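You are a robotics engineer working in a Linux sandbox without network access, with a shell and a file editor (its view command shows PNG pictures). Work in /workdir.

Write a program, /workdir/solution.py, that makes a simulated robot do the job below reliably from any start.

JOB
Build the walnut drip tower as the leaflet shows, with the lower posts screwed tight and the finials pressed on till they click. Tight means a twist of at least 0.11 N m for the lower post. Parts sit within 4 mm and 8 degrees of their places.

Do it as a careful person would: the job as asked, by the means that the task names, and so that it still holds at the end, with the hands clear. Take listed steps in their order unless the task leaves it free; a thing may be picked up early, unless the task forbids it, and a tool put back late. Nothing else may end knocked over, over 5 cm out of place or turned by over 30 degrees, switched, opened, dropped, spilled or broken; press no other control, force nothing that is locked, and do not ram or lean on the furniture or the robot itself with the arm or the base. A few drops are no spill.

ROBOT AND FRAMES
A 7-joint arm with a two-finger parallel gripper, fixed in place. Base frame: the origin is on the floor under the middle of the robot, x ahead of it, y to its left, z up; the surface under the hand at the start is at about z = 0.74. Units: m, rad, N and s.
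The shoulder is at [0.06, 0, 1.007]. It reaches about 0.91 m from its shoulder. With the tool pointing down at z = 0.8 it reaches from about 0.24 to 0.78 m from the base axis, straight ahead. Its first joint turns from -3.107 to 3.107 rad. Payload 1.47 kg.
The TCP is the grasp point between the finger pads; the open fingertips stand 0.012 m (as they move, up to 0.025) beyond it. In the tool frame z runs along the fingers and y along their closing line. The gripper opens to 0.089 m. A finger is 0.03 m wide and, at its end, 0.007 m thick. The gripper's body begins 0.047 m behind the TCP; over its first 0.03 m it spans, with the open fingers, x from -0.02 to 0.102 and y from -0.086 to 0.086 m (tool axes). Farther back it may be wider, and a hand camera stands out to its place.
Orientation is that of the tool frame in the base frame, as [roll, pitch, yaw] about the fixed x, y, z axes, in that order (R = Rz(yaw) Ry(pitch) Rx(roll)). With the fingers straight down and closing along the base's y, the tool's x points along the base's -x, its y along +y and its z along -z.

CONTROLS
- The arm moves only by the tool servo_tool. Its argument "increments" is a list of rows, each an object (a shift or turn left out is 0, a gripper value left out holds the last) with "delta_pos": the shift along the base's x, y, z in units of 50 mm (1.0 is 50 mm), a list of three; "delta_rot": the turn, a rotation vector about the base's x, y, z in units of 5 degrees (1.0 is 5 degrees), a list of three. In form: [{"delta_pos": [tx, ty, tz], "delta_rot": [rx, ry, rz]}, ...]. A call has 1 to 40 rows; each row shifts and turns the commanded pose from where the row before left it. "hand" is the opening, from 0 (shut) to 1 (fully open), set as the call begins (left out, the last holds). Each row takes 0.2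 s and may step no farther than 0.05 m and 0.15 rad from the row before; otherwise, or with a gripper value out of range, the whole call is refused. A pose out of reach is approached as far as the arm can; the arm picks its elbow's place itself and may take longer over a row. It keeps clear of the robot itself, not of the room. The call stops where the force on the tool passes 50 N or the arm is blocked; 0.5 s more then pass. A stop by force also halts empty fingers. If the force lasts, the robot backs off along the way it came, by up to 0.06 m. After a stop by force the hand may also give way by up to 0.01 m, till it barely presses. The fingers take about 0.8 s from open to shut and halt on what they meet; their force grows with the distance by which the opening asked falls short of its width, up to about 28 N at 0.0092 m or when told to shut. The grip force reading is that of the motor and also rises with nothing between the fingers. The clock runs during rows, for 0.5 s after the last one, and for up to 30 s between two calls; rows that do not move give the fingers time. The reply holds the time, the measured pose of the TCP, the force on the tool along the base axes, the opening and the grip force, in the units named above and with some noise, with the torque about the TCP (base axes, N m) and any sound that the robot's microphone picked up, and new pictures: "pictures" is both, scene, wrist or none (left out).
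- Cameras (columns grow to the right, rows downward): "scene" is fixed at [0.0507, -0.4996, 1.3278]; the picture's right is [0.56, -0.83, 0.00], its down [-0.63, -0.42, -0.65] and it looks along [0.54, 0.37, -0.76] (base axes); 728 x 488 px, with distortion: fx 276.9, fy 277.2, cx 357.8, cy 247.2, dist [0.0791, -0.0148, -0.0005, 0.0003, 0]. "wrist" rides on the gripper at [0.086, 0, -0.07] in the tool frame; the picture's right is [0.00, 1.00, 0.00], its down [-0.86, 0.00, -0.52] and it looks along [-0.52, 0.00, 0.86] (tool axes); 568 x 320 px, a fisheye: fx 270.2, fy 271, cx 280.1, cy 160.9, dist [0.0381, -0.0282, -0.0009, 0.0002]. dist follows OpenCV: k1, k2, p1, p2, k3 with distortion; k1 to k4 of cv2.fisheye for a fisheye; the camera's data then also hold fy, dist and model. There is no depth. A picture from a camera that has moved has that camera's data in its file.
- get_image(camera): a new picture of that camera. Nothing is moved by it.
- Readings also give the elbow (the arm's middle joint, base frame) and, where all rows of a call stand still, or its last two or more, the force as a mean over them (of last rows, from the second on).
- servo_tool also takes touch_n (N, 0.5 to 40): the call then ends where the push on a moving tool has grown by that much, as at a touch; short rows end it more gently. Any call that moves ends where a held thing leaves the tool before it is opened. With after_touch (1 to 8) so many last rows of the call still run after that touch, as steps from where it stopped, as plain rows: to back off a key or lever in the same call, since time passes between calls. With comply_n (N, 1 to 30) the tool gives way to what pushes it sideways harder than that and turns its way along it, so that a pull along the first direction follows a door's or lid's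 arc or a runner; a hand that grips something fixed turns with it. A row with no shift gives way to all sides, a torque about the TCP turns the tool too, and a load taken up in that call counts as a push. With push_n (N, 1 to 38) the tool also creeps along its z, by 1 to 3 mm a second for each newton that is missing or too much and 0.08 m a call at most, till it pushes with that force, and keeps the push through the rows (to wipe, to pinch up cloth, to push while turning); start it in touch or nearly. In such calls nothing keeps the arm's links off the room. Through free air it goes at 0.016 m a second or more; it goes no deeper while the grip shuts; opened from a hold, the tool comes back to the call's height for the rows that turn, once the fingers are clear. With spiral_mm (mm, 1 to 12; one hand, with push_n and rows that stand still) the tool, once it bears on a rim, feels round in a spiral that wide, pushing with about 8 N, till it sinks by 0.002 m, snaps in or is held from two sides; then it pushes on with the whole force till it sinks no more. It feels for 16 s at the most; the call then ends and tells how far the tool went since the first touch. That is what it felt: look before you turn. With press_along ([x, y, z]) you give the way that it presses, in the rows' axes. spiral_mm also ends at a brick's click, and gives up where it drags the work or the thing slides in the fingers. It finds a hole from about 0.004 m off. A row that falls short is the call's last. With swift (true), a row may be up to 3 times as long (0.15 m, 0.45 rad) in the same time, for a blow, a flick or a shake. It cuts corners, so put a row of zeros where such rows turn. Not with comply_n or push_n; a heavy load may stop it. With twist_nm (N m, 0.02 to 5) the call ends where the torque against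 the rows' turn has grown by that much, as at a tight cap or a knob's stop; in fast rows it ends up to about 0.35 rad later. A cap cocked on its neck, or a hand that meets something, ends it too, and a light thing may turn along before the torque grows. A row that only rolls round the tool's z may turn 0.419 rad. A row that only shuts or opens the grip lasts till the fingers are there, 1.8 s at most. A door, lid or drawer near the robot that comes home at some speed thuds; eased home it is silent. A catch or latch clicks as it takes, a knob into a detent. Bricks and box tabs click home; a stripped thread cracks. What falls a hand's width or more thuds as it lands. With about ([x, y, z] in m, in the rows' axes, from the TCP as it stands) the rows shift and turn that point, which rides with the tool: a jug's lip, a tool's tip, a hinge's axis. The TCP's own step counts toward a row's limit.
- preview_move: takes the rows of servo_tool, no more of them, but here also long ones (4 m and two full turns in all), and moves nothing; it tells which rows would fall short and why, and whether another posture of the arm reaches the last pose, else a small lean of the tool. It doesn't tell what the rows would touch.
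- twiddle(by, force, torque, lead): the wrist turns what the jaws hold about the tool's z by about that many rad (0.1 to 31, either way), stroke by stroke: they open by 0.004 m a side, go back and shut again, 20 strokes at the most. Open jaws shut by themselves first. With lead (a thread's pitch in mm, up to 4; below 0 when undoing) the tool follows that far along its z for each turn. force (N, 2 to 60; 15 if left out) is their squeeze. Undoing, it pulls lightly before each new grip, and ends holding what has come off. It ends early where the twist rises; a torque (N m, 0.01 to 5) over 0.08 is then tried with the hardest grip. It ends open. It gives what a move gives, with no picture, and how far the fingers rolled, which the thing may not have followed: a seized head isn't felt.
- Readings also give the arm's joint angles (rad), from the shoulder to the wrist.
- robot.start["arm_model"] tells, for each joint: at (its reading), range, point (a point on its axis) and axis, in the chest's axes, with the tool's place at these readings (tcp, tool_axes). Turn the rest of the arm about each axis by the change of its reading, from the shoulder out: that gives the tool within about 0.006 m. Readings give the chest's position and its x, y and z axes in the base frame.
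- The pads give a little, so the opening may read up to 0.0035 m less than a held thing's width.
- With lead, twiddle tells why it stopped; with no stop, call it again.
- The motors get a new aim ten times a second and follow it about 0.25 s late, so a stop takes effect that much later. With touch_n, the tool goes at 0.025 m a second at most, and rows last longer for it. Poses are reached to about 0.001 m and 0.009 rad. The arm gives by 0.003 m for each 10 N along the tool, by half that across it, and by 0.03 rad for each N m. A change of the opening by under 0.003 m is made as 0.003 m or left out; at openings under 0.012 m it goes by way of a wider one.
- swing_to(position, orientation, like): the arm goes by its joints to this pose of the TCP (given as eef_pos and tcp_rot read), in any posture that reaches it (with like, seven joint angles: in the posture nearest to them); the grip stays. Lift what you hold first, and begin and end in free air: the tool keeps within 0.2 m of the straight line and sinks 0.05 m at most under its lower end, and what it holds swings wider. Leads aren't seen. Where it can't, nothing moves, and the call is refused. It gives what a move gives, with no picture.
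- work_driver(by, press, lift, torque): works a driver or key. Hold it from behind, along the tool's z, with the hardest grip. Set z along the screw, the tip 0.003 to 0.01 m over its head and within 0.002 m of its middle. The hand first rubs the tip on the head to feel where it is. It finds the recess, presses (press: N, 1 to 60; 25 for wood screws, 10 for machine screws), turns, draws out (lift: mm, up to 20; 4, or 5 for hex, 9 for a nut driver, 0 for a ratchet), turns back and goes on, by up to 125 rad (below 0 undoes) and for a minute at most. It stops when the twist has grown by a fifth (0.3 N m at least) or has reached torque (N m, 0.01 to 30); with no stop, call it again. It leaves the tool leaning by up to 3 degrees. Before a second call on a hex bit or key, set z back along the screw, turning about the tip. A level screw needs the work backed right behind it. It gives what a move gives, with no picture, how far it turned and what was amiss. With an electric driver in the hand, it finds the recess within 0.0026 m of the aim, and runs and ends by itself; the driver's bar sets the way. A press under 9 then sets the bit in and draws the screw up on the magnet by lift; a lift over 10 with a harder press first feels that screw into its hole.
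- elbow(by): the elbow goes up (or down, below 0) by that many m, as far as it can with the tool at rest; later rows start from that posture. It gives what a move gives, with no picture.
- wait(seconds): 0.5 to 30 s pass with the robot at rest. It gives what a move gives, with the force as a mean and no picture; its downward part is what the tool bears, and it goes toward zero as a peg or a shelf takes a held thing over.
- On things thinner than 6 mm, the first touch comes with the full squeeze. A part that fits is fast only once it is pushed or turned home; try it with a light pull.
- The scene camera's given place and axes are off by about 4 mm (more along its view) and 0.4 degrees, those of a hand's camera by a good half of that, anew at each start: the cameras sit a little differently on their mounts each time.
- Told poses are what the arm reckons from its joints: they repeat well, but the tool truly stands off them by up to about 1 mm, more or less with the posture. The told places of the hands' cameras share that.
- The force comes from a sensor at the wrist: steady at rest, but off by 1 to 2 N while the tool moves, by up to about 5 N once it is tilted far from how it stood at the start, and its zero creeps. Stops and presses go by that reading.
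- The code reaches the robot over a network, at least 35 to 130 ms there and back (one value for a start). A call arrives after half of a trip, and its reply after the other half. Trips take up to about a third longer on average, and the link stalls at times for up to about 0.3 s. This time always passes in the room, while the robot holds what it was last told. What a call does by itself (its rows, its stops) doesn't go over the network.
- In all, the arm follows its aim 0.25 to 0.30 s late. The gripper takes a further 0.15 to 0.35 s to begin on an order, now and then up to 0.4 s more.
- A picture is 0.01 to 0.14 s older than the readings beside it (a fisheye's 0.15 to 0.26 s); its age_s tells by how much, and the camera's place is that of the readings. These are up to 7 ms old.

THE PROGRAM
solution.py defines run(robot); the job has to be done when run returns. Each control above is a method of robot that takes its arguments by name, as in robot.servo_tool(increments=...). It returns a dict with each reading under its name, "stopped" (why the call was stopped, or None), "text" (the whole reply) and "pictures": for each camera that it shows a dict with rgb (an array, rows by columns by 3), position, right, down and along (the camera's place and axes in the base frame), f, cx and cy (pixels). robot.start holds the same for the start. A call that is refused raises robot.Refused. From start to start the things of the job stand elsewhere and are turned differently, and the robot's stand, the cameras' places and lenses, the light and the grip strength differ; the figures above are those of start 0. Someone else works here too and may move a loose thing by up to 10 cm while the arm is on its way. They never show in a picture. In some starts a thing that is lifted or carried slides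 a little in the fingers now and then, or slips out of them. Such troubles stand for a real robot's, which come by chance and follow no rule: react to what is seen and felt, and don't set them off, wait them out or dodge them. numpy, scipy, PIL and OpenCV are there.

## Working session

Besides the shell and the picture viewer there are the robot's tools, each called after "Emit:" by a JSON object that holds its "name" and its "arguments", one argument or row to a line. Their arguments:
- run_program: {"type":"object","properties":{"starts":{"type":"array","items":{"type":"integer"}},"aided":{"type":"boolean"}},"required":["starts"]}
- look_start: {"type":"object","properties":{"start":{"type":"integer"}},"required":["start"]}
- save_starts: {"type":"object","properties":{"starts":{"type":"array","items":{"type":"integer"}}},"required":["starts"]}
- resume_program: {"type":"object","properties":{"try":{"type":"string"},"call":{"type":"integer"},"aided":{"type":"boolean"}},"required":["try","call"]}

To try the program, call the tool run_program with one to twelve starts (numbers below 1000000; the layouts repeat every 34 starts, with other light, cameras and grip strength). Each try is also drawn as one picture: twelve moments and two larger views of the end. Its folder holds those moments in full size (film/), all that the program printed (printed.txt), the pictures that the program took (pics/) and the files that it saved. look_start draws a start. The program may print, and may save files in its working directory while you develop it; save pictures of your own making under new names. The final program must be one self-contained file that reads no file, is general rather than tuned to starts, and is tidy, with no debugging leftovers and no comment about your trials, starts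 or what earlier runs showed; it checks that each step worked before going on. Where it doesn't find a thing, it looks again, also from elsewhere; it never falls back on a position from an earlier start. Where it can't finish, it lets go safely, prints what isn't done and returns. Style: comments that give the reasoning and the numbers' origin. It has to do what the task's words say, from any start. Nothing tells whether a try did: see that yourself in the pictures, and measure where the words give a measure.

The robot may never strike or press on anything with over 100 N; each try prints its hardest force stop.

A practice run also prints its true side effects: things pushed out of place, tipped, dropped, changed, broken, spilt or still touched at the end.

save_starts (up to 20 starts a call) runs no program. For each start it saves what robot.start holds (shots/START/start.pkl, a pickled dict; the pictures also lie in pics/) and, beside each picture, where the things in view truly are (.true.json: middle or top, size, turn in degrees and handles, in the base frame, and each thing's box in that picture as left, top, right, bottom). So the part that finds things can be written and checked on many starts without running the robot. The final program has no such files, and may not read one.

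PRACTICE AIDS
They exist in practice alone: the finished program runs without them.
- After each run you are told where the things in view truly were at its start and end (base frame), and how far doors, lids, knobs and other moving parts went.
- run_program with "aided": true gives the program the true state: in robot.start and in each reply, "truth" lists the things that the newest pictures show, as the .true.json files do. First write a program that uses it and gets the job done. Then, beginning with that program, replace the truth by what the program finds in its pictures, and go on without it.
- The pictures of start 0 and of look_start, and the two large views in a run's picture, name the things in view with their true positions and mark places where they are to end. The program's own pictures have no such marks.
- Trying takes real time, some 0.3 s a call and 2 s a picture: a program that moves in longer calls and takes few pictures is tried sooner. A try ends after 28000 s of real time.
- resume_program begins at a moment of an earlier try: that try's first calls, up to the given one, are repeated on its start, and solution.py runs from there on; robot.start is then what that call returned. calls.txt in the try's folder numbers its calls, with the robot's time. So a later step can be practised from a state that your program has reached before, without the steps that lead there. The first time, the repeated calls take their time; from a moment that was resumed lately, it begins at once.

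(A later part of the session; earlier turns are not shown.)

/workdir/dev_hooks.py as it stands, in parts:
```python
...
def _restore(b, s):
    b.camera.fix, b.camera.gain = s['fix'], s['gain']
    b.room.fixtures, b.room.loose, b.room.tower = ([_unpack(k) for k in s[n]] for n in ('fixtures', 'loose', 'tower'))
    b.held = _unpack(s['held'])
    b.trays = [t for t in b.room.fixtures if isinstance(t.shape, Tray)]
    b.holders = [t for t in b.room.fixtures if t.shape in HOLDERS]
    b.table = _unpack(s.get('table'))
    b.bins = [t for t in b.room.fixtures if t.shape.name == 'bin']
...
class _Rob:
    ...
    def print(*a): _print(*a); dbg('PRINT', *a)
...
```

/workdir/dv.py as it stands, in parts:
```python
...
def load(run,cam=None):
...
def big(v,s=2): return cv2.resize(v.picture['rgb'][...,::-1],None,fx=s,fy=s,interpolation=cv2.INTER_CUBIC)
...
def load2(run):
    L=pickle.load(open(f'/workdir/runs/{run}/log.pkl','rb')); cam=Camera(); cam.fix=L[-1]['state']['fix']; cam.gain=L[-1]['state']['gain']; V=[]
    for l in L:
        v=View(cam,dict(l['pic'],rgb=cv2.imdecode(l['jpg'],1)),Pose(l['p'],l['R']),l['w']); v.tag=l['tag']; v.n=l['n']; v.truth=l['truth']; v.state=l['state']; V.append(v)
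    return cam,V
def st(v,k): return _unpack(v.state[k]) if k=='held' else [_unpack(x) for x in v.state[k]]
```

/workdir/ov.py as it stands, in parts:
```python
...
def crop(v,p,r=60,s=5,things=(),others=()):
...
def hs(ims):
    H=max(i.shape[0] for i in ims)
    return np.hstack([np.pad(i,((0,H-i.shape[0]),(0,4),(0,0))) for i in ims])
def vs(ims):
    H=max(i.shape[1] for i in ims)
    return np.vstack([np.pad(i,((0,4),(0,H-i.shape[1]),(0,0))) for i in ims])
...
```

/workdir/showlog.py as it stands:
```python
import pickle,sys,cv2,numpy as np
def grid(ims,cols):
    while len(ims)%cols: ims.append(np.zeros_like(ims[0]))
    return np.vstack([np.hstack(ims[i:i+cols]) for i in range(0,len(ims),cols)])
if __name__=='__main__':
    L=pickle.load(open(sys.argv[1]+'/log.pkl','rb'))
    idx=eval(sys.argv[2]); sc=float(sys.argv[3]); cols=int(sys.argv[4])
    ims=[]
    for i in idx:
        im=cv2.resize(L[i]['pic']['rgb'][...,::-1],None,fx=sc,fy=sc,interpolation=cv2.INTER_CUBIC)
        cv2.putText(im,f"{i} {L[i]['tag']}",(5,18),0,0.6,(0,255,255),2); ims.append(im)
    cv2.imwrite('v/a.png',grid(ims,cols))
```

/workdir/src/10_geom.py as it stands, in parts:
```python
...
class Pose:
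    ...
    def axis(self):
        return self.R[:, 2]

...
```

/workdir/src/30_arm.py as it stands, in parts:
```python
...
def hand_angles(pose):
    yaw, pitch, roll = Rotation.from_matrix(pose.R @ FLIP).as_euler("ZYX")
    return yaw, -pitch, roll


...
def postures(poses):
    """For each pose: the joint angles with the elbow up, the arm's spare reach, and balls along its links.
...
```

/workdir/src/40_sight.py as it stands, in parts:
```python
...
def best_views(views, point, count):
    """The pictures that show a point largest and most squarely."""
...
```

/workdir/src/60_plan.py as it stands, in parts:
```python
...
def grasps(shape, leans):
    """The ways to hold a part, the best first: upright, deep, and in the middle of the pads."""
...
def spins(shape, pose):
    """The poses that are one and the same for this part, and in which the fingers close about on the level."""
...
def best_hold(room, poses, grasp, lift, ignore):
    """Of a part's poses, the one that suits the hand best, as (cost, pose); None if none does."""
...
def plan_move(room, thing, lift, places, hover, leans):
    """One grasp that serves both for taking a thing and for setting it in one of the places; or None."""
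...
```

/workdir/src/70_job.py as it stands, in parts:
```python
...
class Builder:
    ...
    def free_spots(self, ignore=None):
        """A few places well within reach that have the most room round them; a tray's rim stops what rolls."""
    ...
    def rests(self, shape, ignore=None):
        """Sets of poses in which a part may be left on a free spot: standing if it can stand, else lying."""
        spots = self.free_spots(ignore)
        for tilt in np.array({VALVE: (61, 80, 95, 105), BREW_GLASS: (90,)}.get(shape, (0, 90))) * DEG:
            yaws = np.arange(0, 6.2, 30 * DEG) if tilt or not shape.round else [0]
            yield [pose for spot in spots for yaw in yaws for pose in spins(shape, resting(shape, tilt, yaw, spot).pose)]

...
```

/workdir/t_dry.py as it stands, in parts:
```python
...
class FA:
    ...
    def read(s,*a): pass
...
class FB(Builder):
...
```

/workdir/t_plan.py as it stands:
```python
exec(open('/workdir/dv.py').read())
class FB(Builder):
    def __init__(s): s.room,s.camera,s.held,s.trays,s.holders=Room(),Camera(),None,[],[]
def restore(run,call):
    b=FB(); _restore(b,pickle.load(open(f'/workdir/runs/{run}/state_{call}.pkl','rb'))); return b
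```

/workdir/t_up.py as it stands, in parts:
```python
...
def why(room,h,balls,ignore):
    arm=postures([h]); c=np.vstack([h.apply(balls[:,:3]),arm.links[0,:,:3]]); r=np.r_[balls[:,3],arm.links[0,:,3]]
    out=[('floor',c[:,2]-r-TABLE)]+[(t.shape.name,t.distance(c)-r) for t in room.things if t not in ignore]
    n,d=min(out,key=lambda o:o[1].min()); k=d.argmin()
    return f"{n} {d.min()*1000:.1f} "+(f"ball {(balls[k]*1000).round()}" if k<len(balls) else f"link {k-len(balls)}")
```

View /workdir/runs/018_start1/film.png

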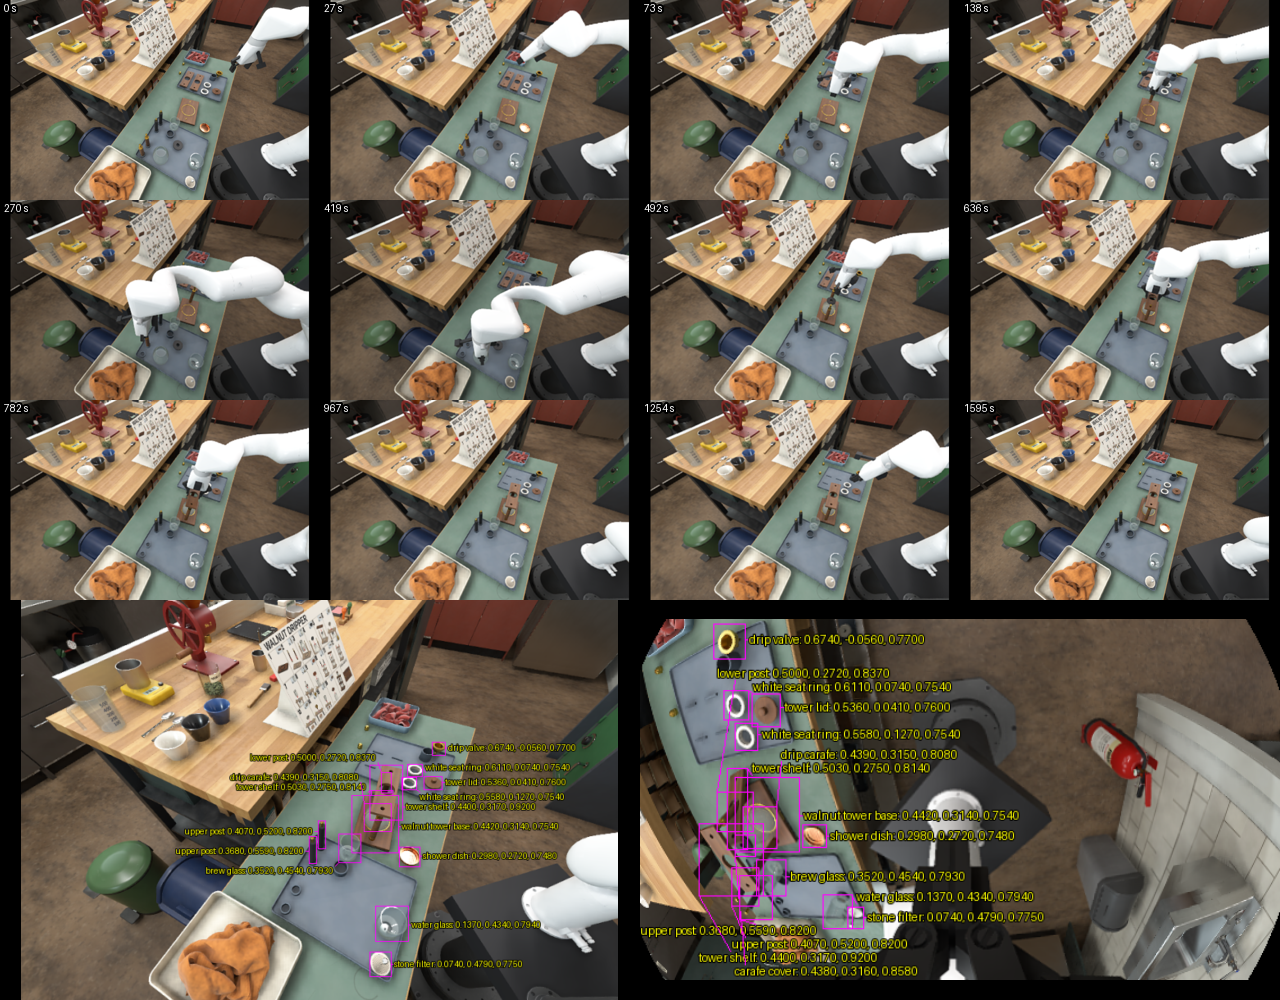

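```bash
cd /workdir && sed -n 30,75p runs/018_start19/trace.txt | cut -c1-200; echo; sed -n 132,175p runs/018_start16/trace.txt | cut -c1-200; cat dv.py
```

```text
[46 255]     grip 0.0 -> 19.5 27.9 [-0.1 -0.4  0.6]
[47 257]     servo_tool 906.8 [ 0.1 -0.6  0.3] stopped in row 5: the held thing left the tool
[48 258] PRINT Step 2: the lower post has slipped out of the fingers.
[48 258] hunt lower post [606.5  84.4 860.6]
[51 264]   remeasure lower post 3 None
[54 285]     elbow
[61 302]     elbow
[64 308]     elbow
[65 310]   found ['[ 596.5 -284.5  768.2] tilt 91 r 0.27']
[65 310] ==== step 2 lower post cpu 358 q3 -0.763
[65 310] PRINT Step 2: the lower post can't be grasped where it is.
[65 310] hunt lower post [ 596.5 -284.5  768.2]
[68 346]   remeasure lower post 3 None
[68 346]   found ['[ 498.9 -294.7  766.8] tilt 88 r 0.31']
[68 346] ==== step 2 lower post cpu 381 q3 -0.335
[68 346] PRINT Step 2: the lower post can't be grasped where it is.
[68 346] hunt lower post [ 498.9 -294.7  766.8]
[70 369]     elbow
[72 373]   remeasure lower post 3 None
[72 373]   found ['[ 528.  -217.5  768.8] tilt 88 r 0.26']
[72 373] ==== step 2 lower post cpu 401 q3 -0.002
[72 373] PRINT Step 2: the lower post can't be grasped where it is.
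[72 373] hunt lower post [ 528.  -217.5  768.8]
[75 398]   remeasure lower post 3 None
[78 420]     elbow
[81 426]     elbow
[88 444]   found ['[ 590.3 -283.2  768.1] tilt 93 r 0.26']
[88 444] ==== step 2 lower post cpu 460 q3 0.48
[88 444] PRINT Step 2: the lower post can't be grasped where it is.
[88 444] hunt lower post [ 590.3 -283.2  768.1]
[91 485]   remeasure lower post 3 None
[91 485]   found ['[ 498.3 -326.8  766.4] tilt 89 r 0.34']
[91 485] ==== step 2 lower post cpu 480 q3 -0.307
[91 485] PRINT Step 2: the lower post can't be grasped where it is.
[91 485] hunt lower post [ 498.3 -326.8  766.4]
[93 511]     elbow
[95 515]   remeasure lower post 3 None
[95 515]   found ['[ 496.2 -328.8  767.2] tilt 91 r 0.37']
[95 515] ==== step 2 lower post cpu 502 q3 -0.002
[95 515] PRINT Step 2: the lower post can't be grasped where it is.
[95 515] hunt lower post [ 496.2 -328.8  767.2]
[98 542]   remeasure lower post 3 None
[98 542]   found ['[ 495.7 -329.   768.3] tilt 89 r 0.37']
[98 542] ==== step 2 lower post cpu 524 q3 0.047
[98 542] PRINT Step 2: the lower post can't be grasped where it is.
[98 542] hunt lower post [ 495.7 -329.   768.3]

[149 625]     servo_tool 965.6 [0.4 0.2 0.5] stopped in row 6: the held thing left the tool
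[150 626] PRINT Step 7: the brew glass has slipped out of the fingers.
[150 626] hunt brew glass [ 422.7 -150.6  921.2]
[152 630]     elbow
[154 635]   remeasure brew glass 3 None
[154 635]   found ['[ 375.4 -248.4  764.9] tilt 90 r 0.18']
[154 635] ==== step 7 brew glass cpu 233 q3 0.152
[158 678] PRINT Step 7: the brew glass can't be grasped where it is.
[158 678] hunt brew glass [ 375.4 -248.4  764.9]
[160 683]     elbow
[162 686]     elbow
[163 688]   remeasure brew glass 3 None
[166 726]     elbow
[169 732]     elbow
[176 750]   found ['[ 552.3 -702.5  786.9] tilt 1 r 0.17']
[176 750] ==== step 7 brew glass cpu 485 q3 0.379
[176 750] plan brew glass pick [-75.5  43.1   0.7] cost 1.93 2.92 at [ 552.3 -702.5  786.9] tilt 1
[178 791]   remeasure brew glass 2 None
[178 791] PRINT Step 7: the brew glass isn't where it was.
[178 791] hunt brew glass [ 552.3 -702.5  786.9]
[181 797]   remeasure brew glass 3 None
[184 829]     elbow
[187 835]     elbow
[189 840]     elbow
[191 844]     elbow
[194 850]     elbow
[197 858]   found ['[ 552.  -702.3  787.8] tilt 1 r 0.17']
[197 858] ==== step 7 brew glass cpu 702 q3 0.461
[197 858] plan brew glass pick [-75.4  43.2   0.6] cost 1.76 2.86 at [ 552.  -702.3  787.8] tilt 1
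[199 899]   remeasure brew glass 2 None
[199 899] PRINT Step 7: the brew glass isn't where it was.
[199 899] hunt brew glass [ 552.  -702.3  787.8]
[202 904]   remeasure brew glass 3 None
[205 937]     elbow
[214 959]     elbow
[215 962]   found []
[215 962] ==== step 7 brew glass cpu 910 q3 0.513
[215 962] PRINT Step 7: no brew glass is to be seen.
[215 962] hunt brew glass [ 493.3 -262.7  921.3]
[217 1000]     elbow
[219 1004]   remeasure brew glass 3 None
[219 1004]   found ['[ 384.6 -235.1  768. ] tilt 95 r 0.21']
[219 1004] ==== step 7 brew glass cpu 946 q3 0.08
[223 1047] PRINT Step 7: the brew glass can't be grasped where it is.
import pickle,glob,time,sys,json
for f in sorted(glob.glob('/workdir/src/[1-7]*.py')): exec(compile(open(f).read(),f,'exec'))
np.set_printoptions(precision=4,suppress=True,linewidth=200)
from showlog import grid
NAMES={'walnut tower base':BASE,'upper post':UPPER_POST,'lower post':LOWER_POST,'tower shelf':SHELF,'white seat ring':RING,'drip carafe':CARAFE,'carafe cover':COVER,'brew glass':BREW_GLASS,'stone filter':FILTER,'shower dish':DISH,'drip valve':VALVE,'water glass':WATER_GLASS,'tower lid':LID}
def load(run,cam=None):
    L=pickle.load(open(f'/workdir/runs/{run}/log.pkl','rb')); cam=cam or Camera()
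    V=[View(cam,l['pic'],Pose(l['p'],l['R']),l['w']) for l in L]
    for v,l in zip(V,L): v.tag=l['tag']
    T=[]
    for l in L:
        for t in l.get('truth') or []:
            if not any(u['name']==t['name'] and np.linalg.norm(np.subtract(u['centre'],t['centre']))<.01 for u in T): T.append(t)
    return cam,V,T
def tthing(t):
    sh=NAMES.get(t['name'],FINIAL if 'finial' in t['name'] else None)
    if sh is None: return None
    return Thing(sh,Pose(np.array(t['centre'])-UP*t['size'][2]/2,turn(UP*t['yaw']*DEG)))
def big(v,s=2): return cv2.resize(v.picture['rgb'][...,::-1],None,fx=s,fy=s,interpolation=cv2.INTER_CUBIC)
def dots(im,uv,s=2,c=(0,0,255),r=1):
    for u in uv:
        if abs(u).max()<3000: cv2.circle(im,tuple(np.round((u+.5)*s-.5).astype(int).tolist()),r,c,-1)
RUNS=['008_start%d'%s for s in (0,3,6,11,13,14,18,19)]
exec(open('/workdir/dev_hooks.py').read().split("LOG, TR =")[0])
np.set_printoptions(precision=2,suppress=True,linewidth=200)
def load2(run):
    L=pickle.load(open(f'/workdir/runs/{run}/log.pkl','rb')); cam=Camera(); cam.fix=L[-1]['state']['fix']; cam.gain=L[-1]['state']['gain']; V=[]
    for l in L:
        v=View(cam,dict(l['pic'],rgb=cv2.imdecode(l['jpg'],1)),Pose(l['p'],l['R']),l['w']); v.tag=l['tag']; v.n=l['n']; v.truth=l['truth']; v.state=l['state']; V.append(v)
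    return cam,V
def st(v,k): return _unpack(v.state[k]) if k=='held' else [_unpack(x) for x in v.state[k]]
```

View /workdir/runs/018_start19/film.png

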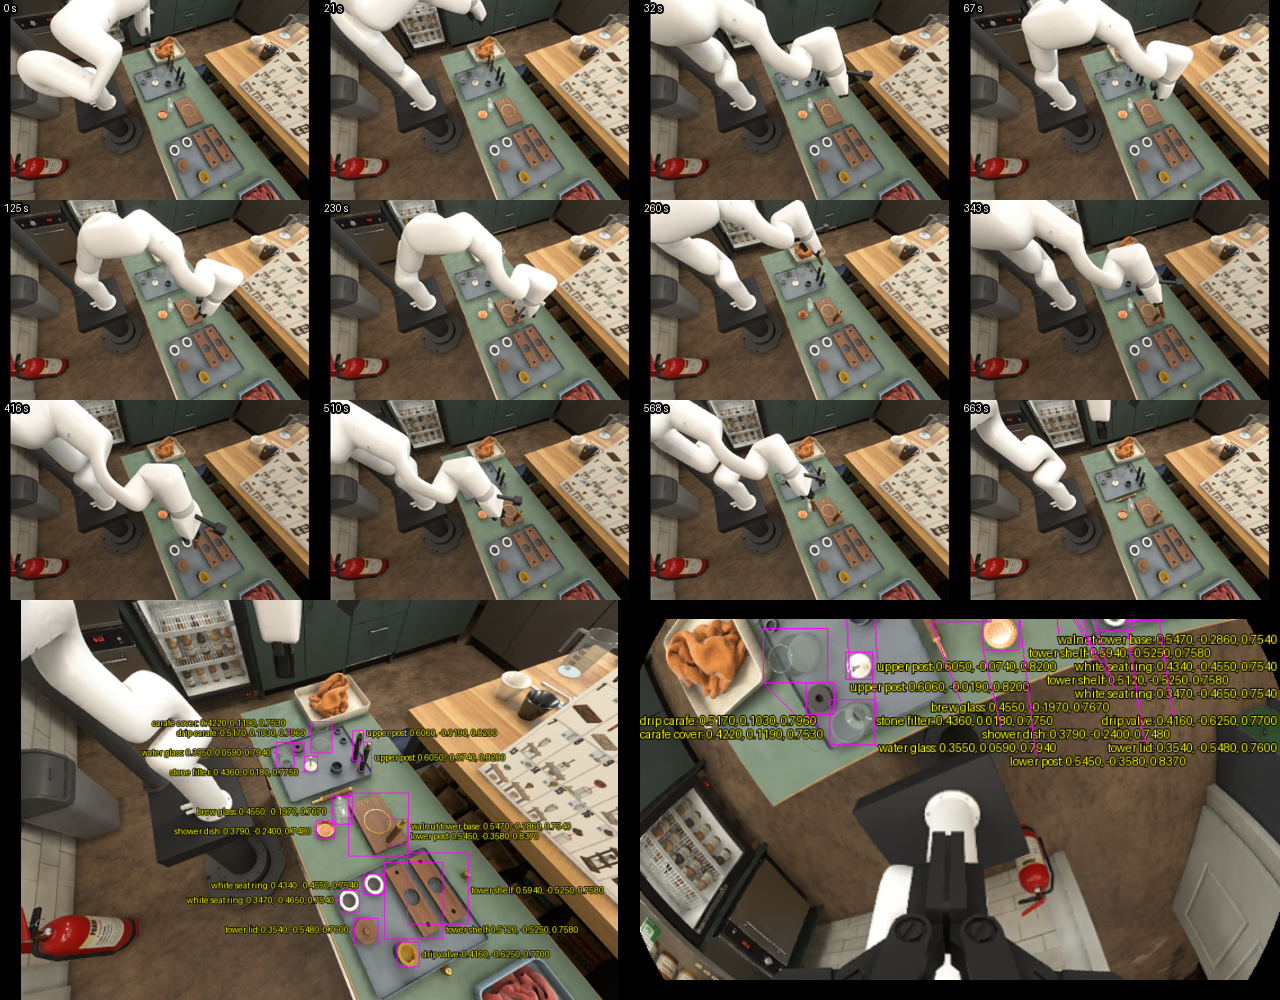

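```bash
cd /workdir && cat > /tmp/a.py <<'E'
exec(open('/workdir/ov.py').read())
cam,V=load2('018_start19')
W=[v for v in V if 48<v.n<=65]
print([(v.n,v.tag) for v in W])
for t in st(W[-1],'loose'): print(t.shape.name,t.middle*1000,round(t.pose.tilt/DEG))
p=np.array([0.43,-0.13,0.75])
B=best_views(W,p,4)
cv2.imwrite('v/a.png',vs([hs([big(v,1) for v in W[:3]]),hs([crop(v,p,80,3) for v in B])]))
cam,V=load2('018_start16')
W=[v for v in V if 150<v.n<=154]
print([(v.n,v.tag) for v in W])
for v in W: print([t for t in v.truth if 'brew' in t['name']])
cv2.imwrite('v/b.png',hs([crop(v,[0.38,-0.23,0.77],110,3) for v in W]))
E
python3 /tmp/a.py
```

```text
[(49, 'look_round<hunt<<module><_run_code'), (50, 'look_round<hunt<<module><_run_code'), (51, 'look_round<hunt<<module><_run_code'), (52, 'survey<hunt<<module><_run_code'), (53, 'survey<hunt<<module><_run_code'), (55, 'survey<hunt<<module><_run_code'), (56, 'survey<hunt<<module><_run_code'), (57, 'survey<hunt<<module><_run_code'), (58, 'survey<hunt<<module><_run_code'), (59, 'survey<hunt<<module><_run_code'), (60, 'survey<hunt<<module><_run_code'), (62, 'survey<hunt<<module><_run_code'), (63, 'survey<hunt<<module><_run_code'), (65, 'survey<hunt<<module><_run_code')]
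shelf [ 512.31 -525.03  758.83] 0
shelf [ 594.66 -525.2   758.98] 1
seat ring [ 347.43 -464.49  754.85] 0
seat ring [ 434.54 -454.77  755.1 ] 0
lid [ 354.32 -548.24  760.43] 1
carafe cover [422.21 120.19 754.98] 1
shower dish [ 379.33 -238.71  748.93] 2
stone filter [437.15  20.39 777.08] 1
upper post [607.15 -70.04 821.65] 0
upper post [607.07 -15.36 821.56] 0
drip valve [ 416.1  -625.08  770.38] 0
finial [ 697.79 -534.75  752.58] 1
finial [ 495.54 -695.5   750.75] 1
water glass [356.59  60.37 795.32] 2
carafe [516.98 105.02 797.53] 0
brew glass [ 452.78 -194.23  769.2 ] 90
[(151, 'look_round<hunt<<module><_run_code'), (153, 'look_round<hunt<<module><_run_code'), (154, 'look_round<hunt<<module><_run_code')]
[{'name': 'brew glass', 'centre': [0.375, -0.247, 0.768], 'size': [0.056, 0.056, 0.094], 'yaw': 56.0, 'tilt': 90, 'foot_top_z': [0.729, 0.806]}]
[{'name': 'brew glass', 'centre': [0.375, -0.247, 0.768], 'size': [0.056, 0.056, 0.094], 'yaw': 56.0, 'tilt': 90, 'foot_top_z': [0.729, 0.806]}]
[{'name': 'brew glass', 'centre': [0.375, -0.247, 0.768], 'size': [0.056, 0.056, 0.094], 'yaw': 56.0, 'tilt': 90, 'foot_top_z': [0.729, 0.806]}]
```

View /workdir/v/a.png

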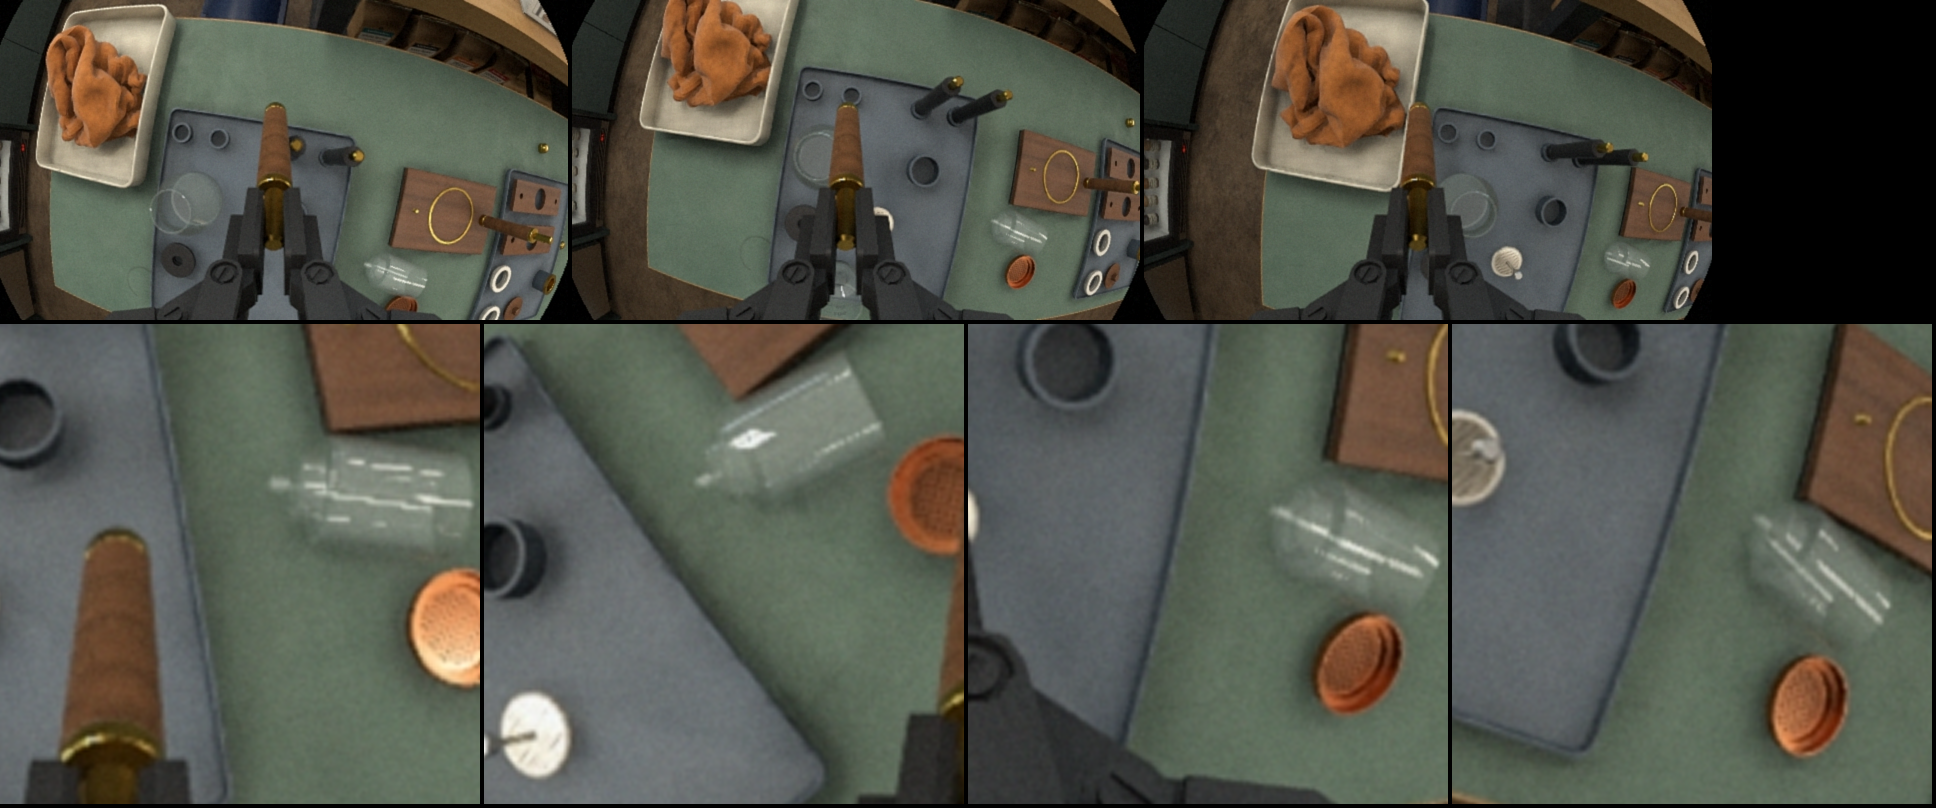

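View /workdir/v/b.png

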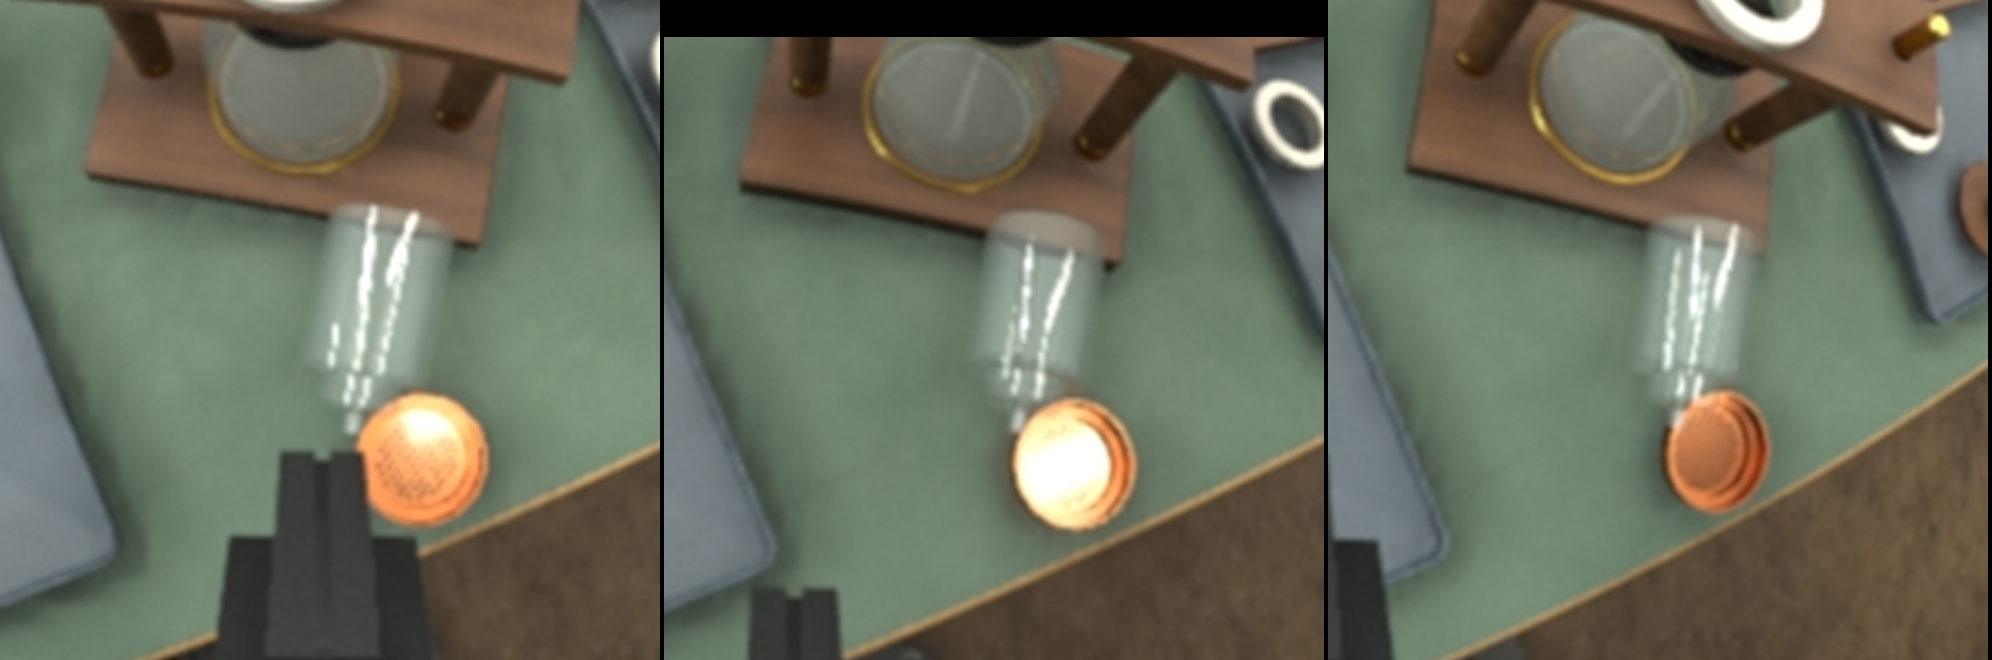

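```bash
cd /workdir && cat t_up.py; cat > /tmp/a.py <<'E'
exec(open('/workdir/t_plan.py').read())
b=restore('018_start16',154); b.random=np.random.default_rng(0)
t=[t for t in b.room.loose if t.shape is BREW_GLASS][0]
print(t.middle,t.pose.axis,[(x.shape.name,x.middle) for x in b.room.tower[:1]])
n=0
for g in grasps(BREW_GLASS,ALL_LEANS):
    pk=best_hold(b.room,spins(BREW_GLASS,t.pose),g,0.035,[t])
    if pk:
        n+=1
        if n<15: print(round(g.cost,2),np.array(hand_angles(g.hand))/DEG,pk[0],np.array(hand_angles(pk[1]@g.hand))/DEG)
print(n)
print(b.free_spots(t))
for places in b.rests(BREW_GLASS,t):
    t0=time.time(); print(len(places),plan_move(b.room,t,0.035,places,0.025,ALL_LEANS),time.time()-t0)
E
python3 /tmp/a.py
```

```text
exec(open('/workdir/t_dry.py').read().split("VERB=")[0])
VERB=True
def upto(n,k):
    b=FB(); _restore(b,pickle.load(open(f'/workdir/stock/{n}.pkl','rb')))
    for step in STEPS[:k-1]:
        b.room.tower.append(Thing(step.shape,b.seat(step)))
        c=[t for t in b.room.loose if t.shape is step.shape]; b.room.loose.remove(min(c,key=lambda t:np.linalg.norm(t.middle-SHOULDER)))
    return b
def why(room,h,balls,ignore):
    arm=postures([h]); c=np.vstack([h.apply(balls[:,:3]),arm.links[0,:,:3]]); r=np.r_[balls[:,3],arm.links[0,:,3]]
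    out=[('floor',c[:,2]-r-TABLE)]+[(t.shape.name,t.distance(c)-r) for t in room.things if t not in ignore]
    n,d=min(out,key=lambda o:o[1].min()); k=d.argmin()
    return f"{n} {d.min()*1000:.1f} "+(f"ball {(balls[k]*1000).round()}" if k<len(balls) else f"link {k-len(balls)}")
[ 0.38 -0.25  0.76] [ 0.84 -0.54  0.01] [('base', array([ 0.49, -0.26,  0.75]))]
0
[array([0.41, 0.33, 0.74]), array([0.41, 0.24, 0.74]), array([0.53, 0.11, 0.75])]
216 None 1.5552759170532227
```

```bash
cd /workdir && cat > /tmp/a.py <<'E'
exec(open('/workdir/t_up.py').read())
b=FB(); _restore(b,pickle.load(open(f'/workdir/runs/018_start16/state_154.pkl','rb')))
t=[t for t in b.room.loose if t.shape is BREW_GLASS][0]
for g in grasps(BREW_GLASS,ALL_LEANS):
    if g.cost-abs(hand_angles(g.hand)[1])/25/DEG>0.31 and abs(g.cost-round(g.cost,1))>1e-6: continue
    if g.opening-g.width>0.01: continue
    for p in spins(BREW_GLASS,t.pose)[::3]:
        h=p@g.hand
        if h.axis[2]<-0.5: print(round(g.cost,2),np.array(hand_angles(h))/DEG,round(postures([h]).spare[0],3),why(b.room,h,g.balls,[t]))
E
python3 /tmp/a.py | head -70
```

```text
1.5 [147.51  59.64   0.  ] -1.0 carafe -40.2 ball [  0.  20. -95.  40.]
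1.5 [-32.49 -59.64   0.  ] 0.028 floor -40.3 ball [ 93.   0. -81.  29.]
1.8 [147.51  59.64   0.  ] -1.0 carafe -36.2 ball [  0.  20. -95.  40.]
1.8 [-32.49 -59.64   0.  ] 0.023 floor -37.2 ball [ 93.   0. -81.  29.]
1.9 [147.51  49.64   0.  ] -1.0 lower post -39.7 ball [  0. -20. -95.  40.]
1.9 [-32.49 -49.64   0.  ] 0.066 lower post -39.7 ball [  0.  20. -95.  40.]
2.2 [147.51  49.64   0.  ] -1.0 lower post -35.2 ball [  0. -20. -95.  40.]
2.2 [-32.49 -49.64   0.  ] 0.061 lower post -35.2 ball [  0.  20. -95.  40.]
2.3 [147.51  39.64   0.  ] -1.0 lower post -47.2 ball [  0. -20. -95.  40.]
2.3 [-32.49 -39.64   0.  ] 0.107 lower post -47.2 ball [  0.  20. -95.  40.]
2.6 [147.51  39.64   0.  ] -1.0 lower post -48.7 ball [  0. -20. -95.  40.]
2.6 [-32.49 -39.64   0.  ] 0.103 lower post -48.7 ball [  0.  20. -95.  40.]
2.7 [147.51  29.64   0.  ] -1.0 lower post -44.2 ball [   0.  -20. -130.   40.]
2.7 [-32.49 -29.64   0.  ] 0.15 lower post -44.2 ball [   0.   20. -130.   40.]
3.0 [147.51  29.64   0.  ] -1.0 shelf -41.9 ball [   0.   20. -130.   40.]
3.0 [-32.49 -29.64   0.  ] 0.147 shelf -41.9 ball [   0.  -20. -130.   40.]
3.1 [147.51  19.64   0.  ] -1.0 shelf -37.2 ball [   0.   20. -130.   40.]
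3.1 [-32.49 -19.64   0.  ] 0.195 shelf -37.2 ball [   0.  -20. -130.   40.]
3.4 [147.51  19.64   0.  ] -1.0 shelf -31.5 ball [   0.   20. -130.   40.]
3.4 [-32.49 -19.64   0.  ] 0.193 shelf -31.5 ball [   0.  -20. -130.   40.]
3.5 [147.51   9.64   0.  ] -1.0 shelf -22.8 ball [ -43.    0. -113.   28.]
3.5 [-32.49  -9.64   0.  ] 0.241 shelf -22.6 ball [   0.   20. -130.   40.]
3.8 [147.51   9.64   0.  ] -1.0 shelf -28.7 ball [ -43.    0. -113.   28.]
3.8 [-32.49  -9.64   0.  ] 0.24 shelf -19.6 ball [   0.   20. -130.   40.]
3.9 [147.51  -0.36   0.  ] -1.0 shelf -32.0 ball [ -43.    0. -113.   28.]
3.9 [-32.49   0.36   0.  ] 0.286 shelf -20.0 ball [  50.    0. -115.   16.]
4.2 [147.51  -0.36   0.  ] -1.0 shelf -28.0 ball [ -43.    0. -113.   28.]
4.2 [-32.49   0.36   0.  ] 0.286 shelf -14.0 ball [  50.    0. -115.   16.]
4.3 [147.51 -10.36   0.  ] -1.0 shelf -10.9 ball [ -43.    0. -113.   28.]
4.3 [-32.49  10.36   0.  ] -1.0 shelf -17.6 ball [  70.    0. -100.   16.]
4.6 [147.51 -10.36   0.  ] -1.0 shelf -11.5 ball [-43.   0. -88.  28.]
4.6 [-32.49  10.36   0.  ] -1.0 shelf -21.8 ball [ 93.   0. -81.  29.]
4.7 [147.51 -20.36   0.  ] -1.0 base -5.3 ball [ -8. -28.  22.   0.]
4.7 [-32.49  20.36  -0.  ] -1.0 shelf -27.6 ball [ 93.   0. -81.  29.]
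5.0 [147.51 -20.36   0.  ] -1.0 base -0.5 ball [ -4. -35.  22.   0.]
5.0 [-32.49  20.36  -0.  ] -1.0 shelf -33.3 ball [ 93.   0. -81.  29.]
5.1 [147.51 -30.36   0.  ] -1.0 base -4.8 ball [ -4. -35.  22.   0.]
5.1 [-32.49  30.36   0.  ] -1.0 shelf -27.3 ball [ 93.   0. -81.  29.]
5.4 [147.51 -30.36   0.  ] -1.0 base 0.4 ball [ -4. -28.  22.   0.]
5.4 [-32.49  30.36   0.  ] -1.0 shelf -23.9 ball [ 93.   0. -81.  29.]
5.5 [147.51 -40.36   0.  ] -1.0 shower dish -7.3 ball [ 93.   0. -81.  29.]
5.5 [-32.49  40.36  -0.  ] -1.0 shelf -5.6 ball [ 93.   0. -81.  29.]
5.8 [147.51 -40.36   0.  ] -1.0 shower dish -2.0 ball [ 93.   0. -81.  29.]
6.2 [147.51 -50.36   0.  ] -1.0 floor -16.3 ball [ 93.   0. -81.  29.]
6.2 [-32.49  50.36   0.  ] -1.0 base 0.8 ball [ 0. 28. 22.  0.]<sys>:0: UserWarning: Gimbal lock detected. Setting third angle to zero since it is not possible to uniquely determine all angles.
```

```bash
cd /workdir && head -32 runs/018_start11/trace.txt | cut -c1-220; python3 - <<'E'
import pickle
s=pickle.load(open('shots/0/start.pkl','rb'))
for j in s['arm_model']['joints']: print(j)
E
sed -n 175,200p runs/018_start16/trace.txt | cut -c1-200; sed -n 239,262p runs/018_start11/trace.txt | cut -c1-200
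```

```text
[11 27]     elbow
[14 34]     elbow
[19 78] fix [ 1.1  1.8 -2.  -1.3 -0.8 -3.3] trays 2 holders 3 clutter [[270.0, 204.0], [200.0, 170.0]]
[19 78] shelf 0.85 | shelf 0.81 | seat ring 0.76 | seat ring 0.74 | lid 0.64 | carafe co 0.80 | shower di 0.69 | stone fil 0.60 | lower pos 0.49 | lower pos 0.47 | upper pos 0.60 | upper pos 0.58 | drip valv 0.56 tilt 17
[19 78] plan drip valve pick [67.  60.6  0.6] cost 6.66 7.16 at [ 727.5 -156.   764.9] tilt 179
[21 114]   remeasure drip valve 2 None
[21 114] PRINT Step 1: the drip valve isn't where it was.
[21 114] hunt drip valve [ 727.5 -156.   764.9]
[24 123]   found ['[ 754.4 -208.9  764.1] tilt 179 r 0.61']
[24 123] plan drip valve pick [-83.6  61.    1.3] cost 6.66 7.2 at [ 754.4 -208.9  764.1] tilt 179
[26 143]     elbow
[26 143]   remeasure drip valve 1 [0.2 0.6 1.6] tilt 178.4 r 0.61 z 789.8
[26 143]   remeasure drip valve 1 [-0.   0.   0.1] tilt 178.6 r 0.61 z 789.9
[26 143]   grounded [0. 0. 0.] err [-0.4  0.7  1.7] truetilt 180
[30 149]     grip 0.0 -> 35.6 28.1 [ 0.3 -0.2 -1. ]
[31 151]   hold [-0.1 -0.3  0. ] [ 0.  -0.2  0. ] support 0.6 w 0.0356 err [-0.4  0.2  1.6] truetilt 180
[33 163]     servo_tool 938.5 [ 0.1 -0.1 -1.6] out of reach, approached as far as the arm can: row 5 (row 5: the arm would meet the robot's body
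[33 163]   hold [-0.3  0.5  0.1] [0.  0.1 0. ] support 0.5 w 0.0356 err [-1.1  1.1  0.3] truetilt 79
[35 167]     servo_tool 935.3 [ 0.  -0.3 -0.3] heard: thud
[35 167]     grip 47.0 -> 47.3 0.0 [ 0.1 -0.2 -0.7]
[36 168]     servo_tool 936.5 [ 0.  -0.2 -0.6] out of reach, approached as far as the arm can: row 1 (row 1: the arm would meet the robot's body / heard: thud
[37 170] PRINT Step 1: the drip valve was laid down to be taken anew.
[37 170] hunt drip valve [ -0.1 548.1 760.9]
[43 184]     elbow
[46 190]     elbow
[49 197]     elbow
[52 203]     elbow
[55 210]     elbow
[56 212]   found []
[56 212] ==== step 1 lower post cpu 227 q3 -0.717
[56 212] plan lower post pick [97.5 -0.  -0.1] cost 0.17 0.24 at [260.5 668.4 824.2] tilt 0
[58 252]   remeasure lower post 2 [-1.1  0.   0.5] tilt 0.4 r 0.66 z 746.0
[223 1047] PRINT Step 7: the brew glass can't be grasped where it is.
[223 1047] hunt brew glass [ 384.6 -235.1  768. ]
[225 1051]     elbow
[227 1054]     elbow
[228 1057]   remeasure brew glass 3 None
[228 1057]   found ['[ 386.3 -223.6  773.7] tilt 78 r 0.15']
[228 1057] ==== step 7 brew glass cpu 986 q3 -0.075
[228 1057] plan brew glass pick [146.3 -11.7 -22. ] cost 4.46 8.04 at [ 386.3 -223.6  773.7] tilt 78
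[228 1057] PRINT Step 7: there is no free way for the arm.
[228 1057] ==== step 7 brew glass cpu 1069 q3 -0.075
[228 1057] plan brew glass pick [146.3 -11.7 -22. ] cost 4.46 8.04 at [ 386.3 -223.6  773.7] tilt 78
[228 1057] PRINT Step 7: there is no free way for the arm.
[228 1057] ==== step 7 brew glass cpu 1153 q3 -0.075
[228 1057] plan brew glass pick [146.3 -11.7 -22. ] cost 4.46 8.04 at [ 386.3 -223.6  773.7] tilt 78
[228 1057] PRINT Step 7: there is no free way for the arm.
[228 1057] ==== step 7 brew glass cpu 1230 q3 -0.075
[228 1057] plan brew glass pick [146.3 -11.7 -22. ] cost 4.46 8.04 at [ 386.3 -223.6  773.7] tilt 78
[228 1057] PRINT Step 7: there is no free way for the arm.
[228 1057] ==== step 7 brew glass cpu 1312 q3 -0.075
[228 1057] plan brew glass pick [146.3 -11.7 -22. ] cost 4.46 8.04 at [ 386.3 -223.6  773.7] tilt 78
[228 1057] PRINT Step 7: there is no free way for the arm.
[228 1057] ==== step 7 brew glass cpu 1391 q3 -0.075
[228 1057] plan brew glass pick [146.3 -11.7 -22. ] cost 4.46 8.04 at [ 386.3 -223.6  773.7] tilt 78
[228 1057] PRINT Step 7: there is no free way for the arm.
[228 1057] ==== step 7 brew glass cpu 1469 q3 -0.075
[228 1057] plan brew glass pick [146.3 -11.7 -22. ] cost 4.46 8.04 at [ 386.3 -223.6  773.7] tilt 78
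[283 927] ==== step 14 finial cpu 315 q3 0.15
[283 927] plan finial pick [127.5  -0.2   0.9] cost 0.86 1.94 at [773.8  17.2 753.4] tilt 1
[285 942]   remeasure finial 2 [-0.1  0.7  2.7] tilt 1.6 r 0.57 z 745.1
[285 942]   remeasure finial 1 [ 0.3 -0.5 -0.6] tilt 1.8 r 0.53 z 744.4
[285 942]   grounded [-0.3  0.3  0.8] 
[289 947]     grip 0.0 -> 20.5 27.8 [ 0.1  0.2 -0. ]
[290 949]   SLID [-2.7  0.5  2.1] [ 0.  -1.5 -0. ] support 0.52 w 0.0205 
[291 955]   hold [ 0.4 -0.1  0.1] [0. 0. 0.] support 0.48 w 0.0205 
[291 955]   refit [-0.4  0.1  0. ] -0.25 support 0.62 err [-0.8 -0.9 -4.8] truetilt 0
[296 961]     servo_tool 1068.1 [-0.1  0.4 -0.5] stopped in row 5: touch
[299 964]   NOT IN [-0.   0.3 12.6] [ 0.2  0.3 -0.3] [38.6  1.2 -0. ]
[300 966]   SLID [-2.1 -0.2  0.6] [  0.  -11.2   0. ] support 0.41 w 0.0209 
[300 966]   refit [-0.2 -0.1  0. ] 0.01 support 0.61 err [-1.  -1.  -4.8] truetilt 0
[305 971]   inserted [0.7 0.  5. ] [0.2 0.5 7.1] [38.7 13.2  0.1]
[306 973]     grip 33.0 -> 33.7 0.1 [0.1 0.5 0.2]
[314 990] PRINT Step 14: the finial doesn't click.
[314 990] hunt finial [ 557.5  361.4 1044.2]
[317 996]   remeasure finial 3 None
[326 1026]     elbow
[329 1033]     elbow
[330 1036]   found []
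[330 1036] ==== step 14 finial cpu 349 q3 -0.892
[330 1036] PRINT Step 14: no finial is to be seen.
[330 1036] hunt finial [ 556.8  361.4 1039.2]Traceback (most recent call last):
  File "<stdin>", line 3, in <module>
KeyError: 'joints'
```

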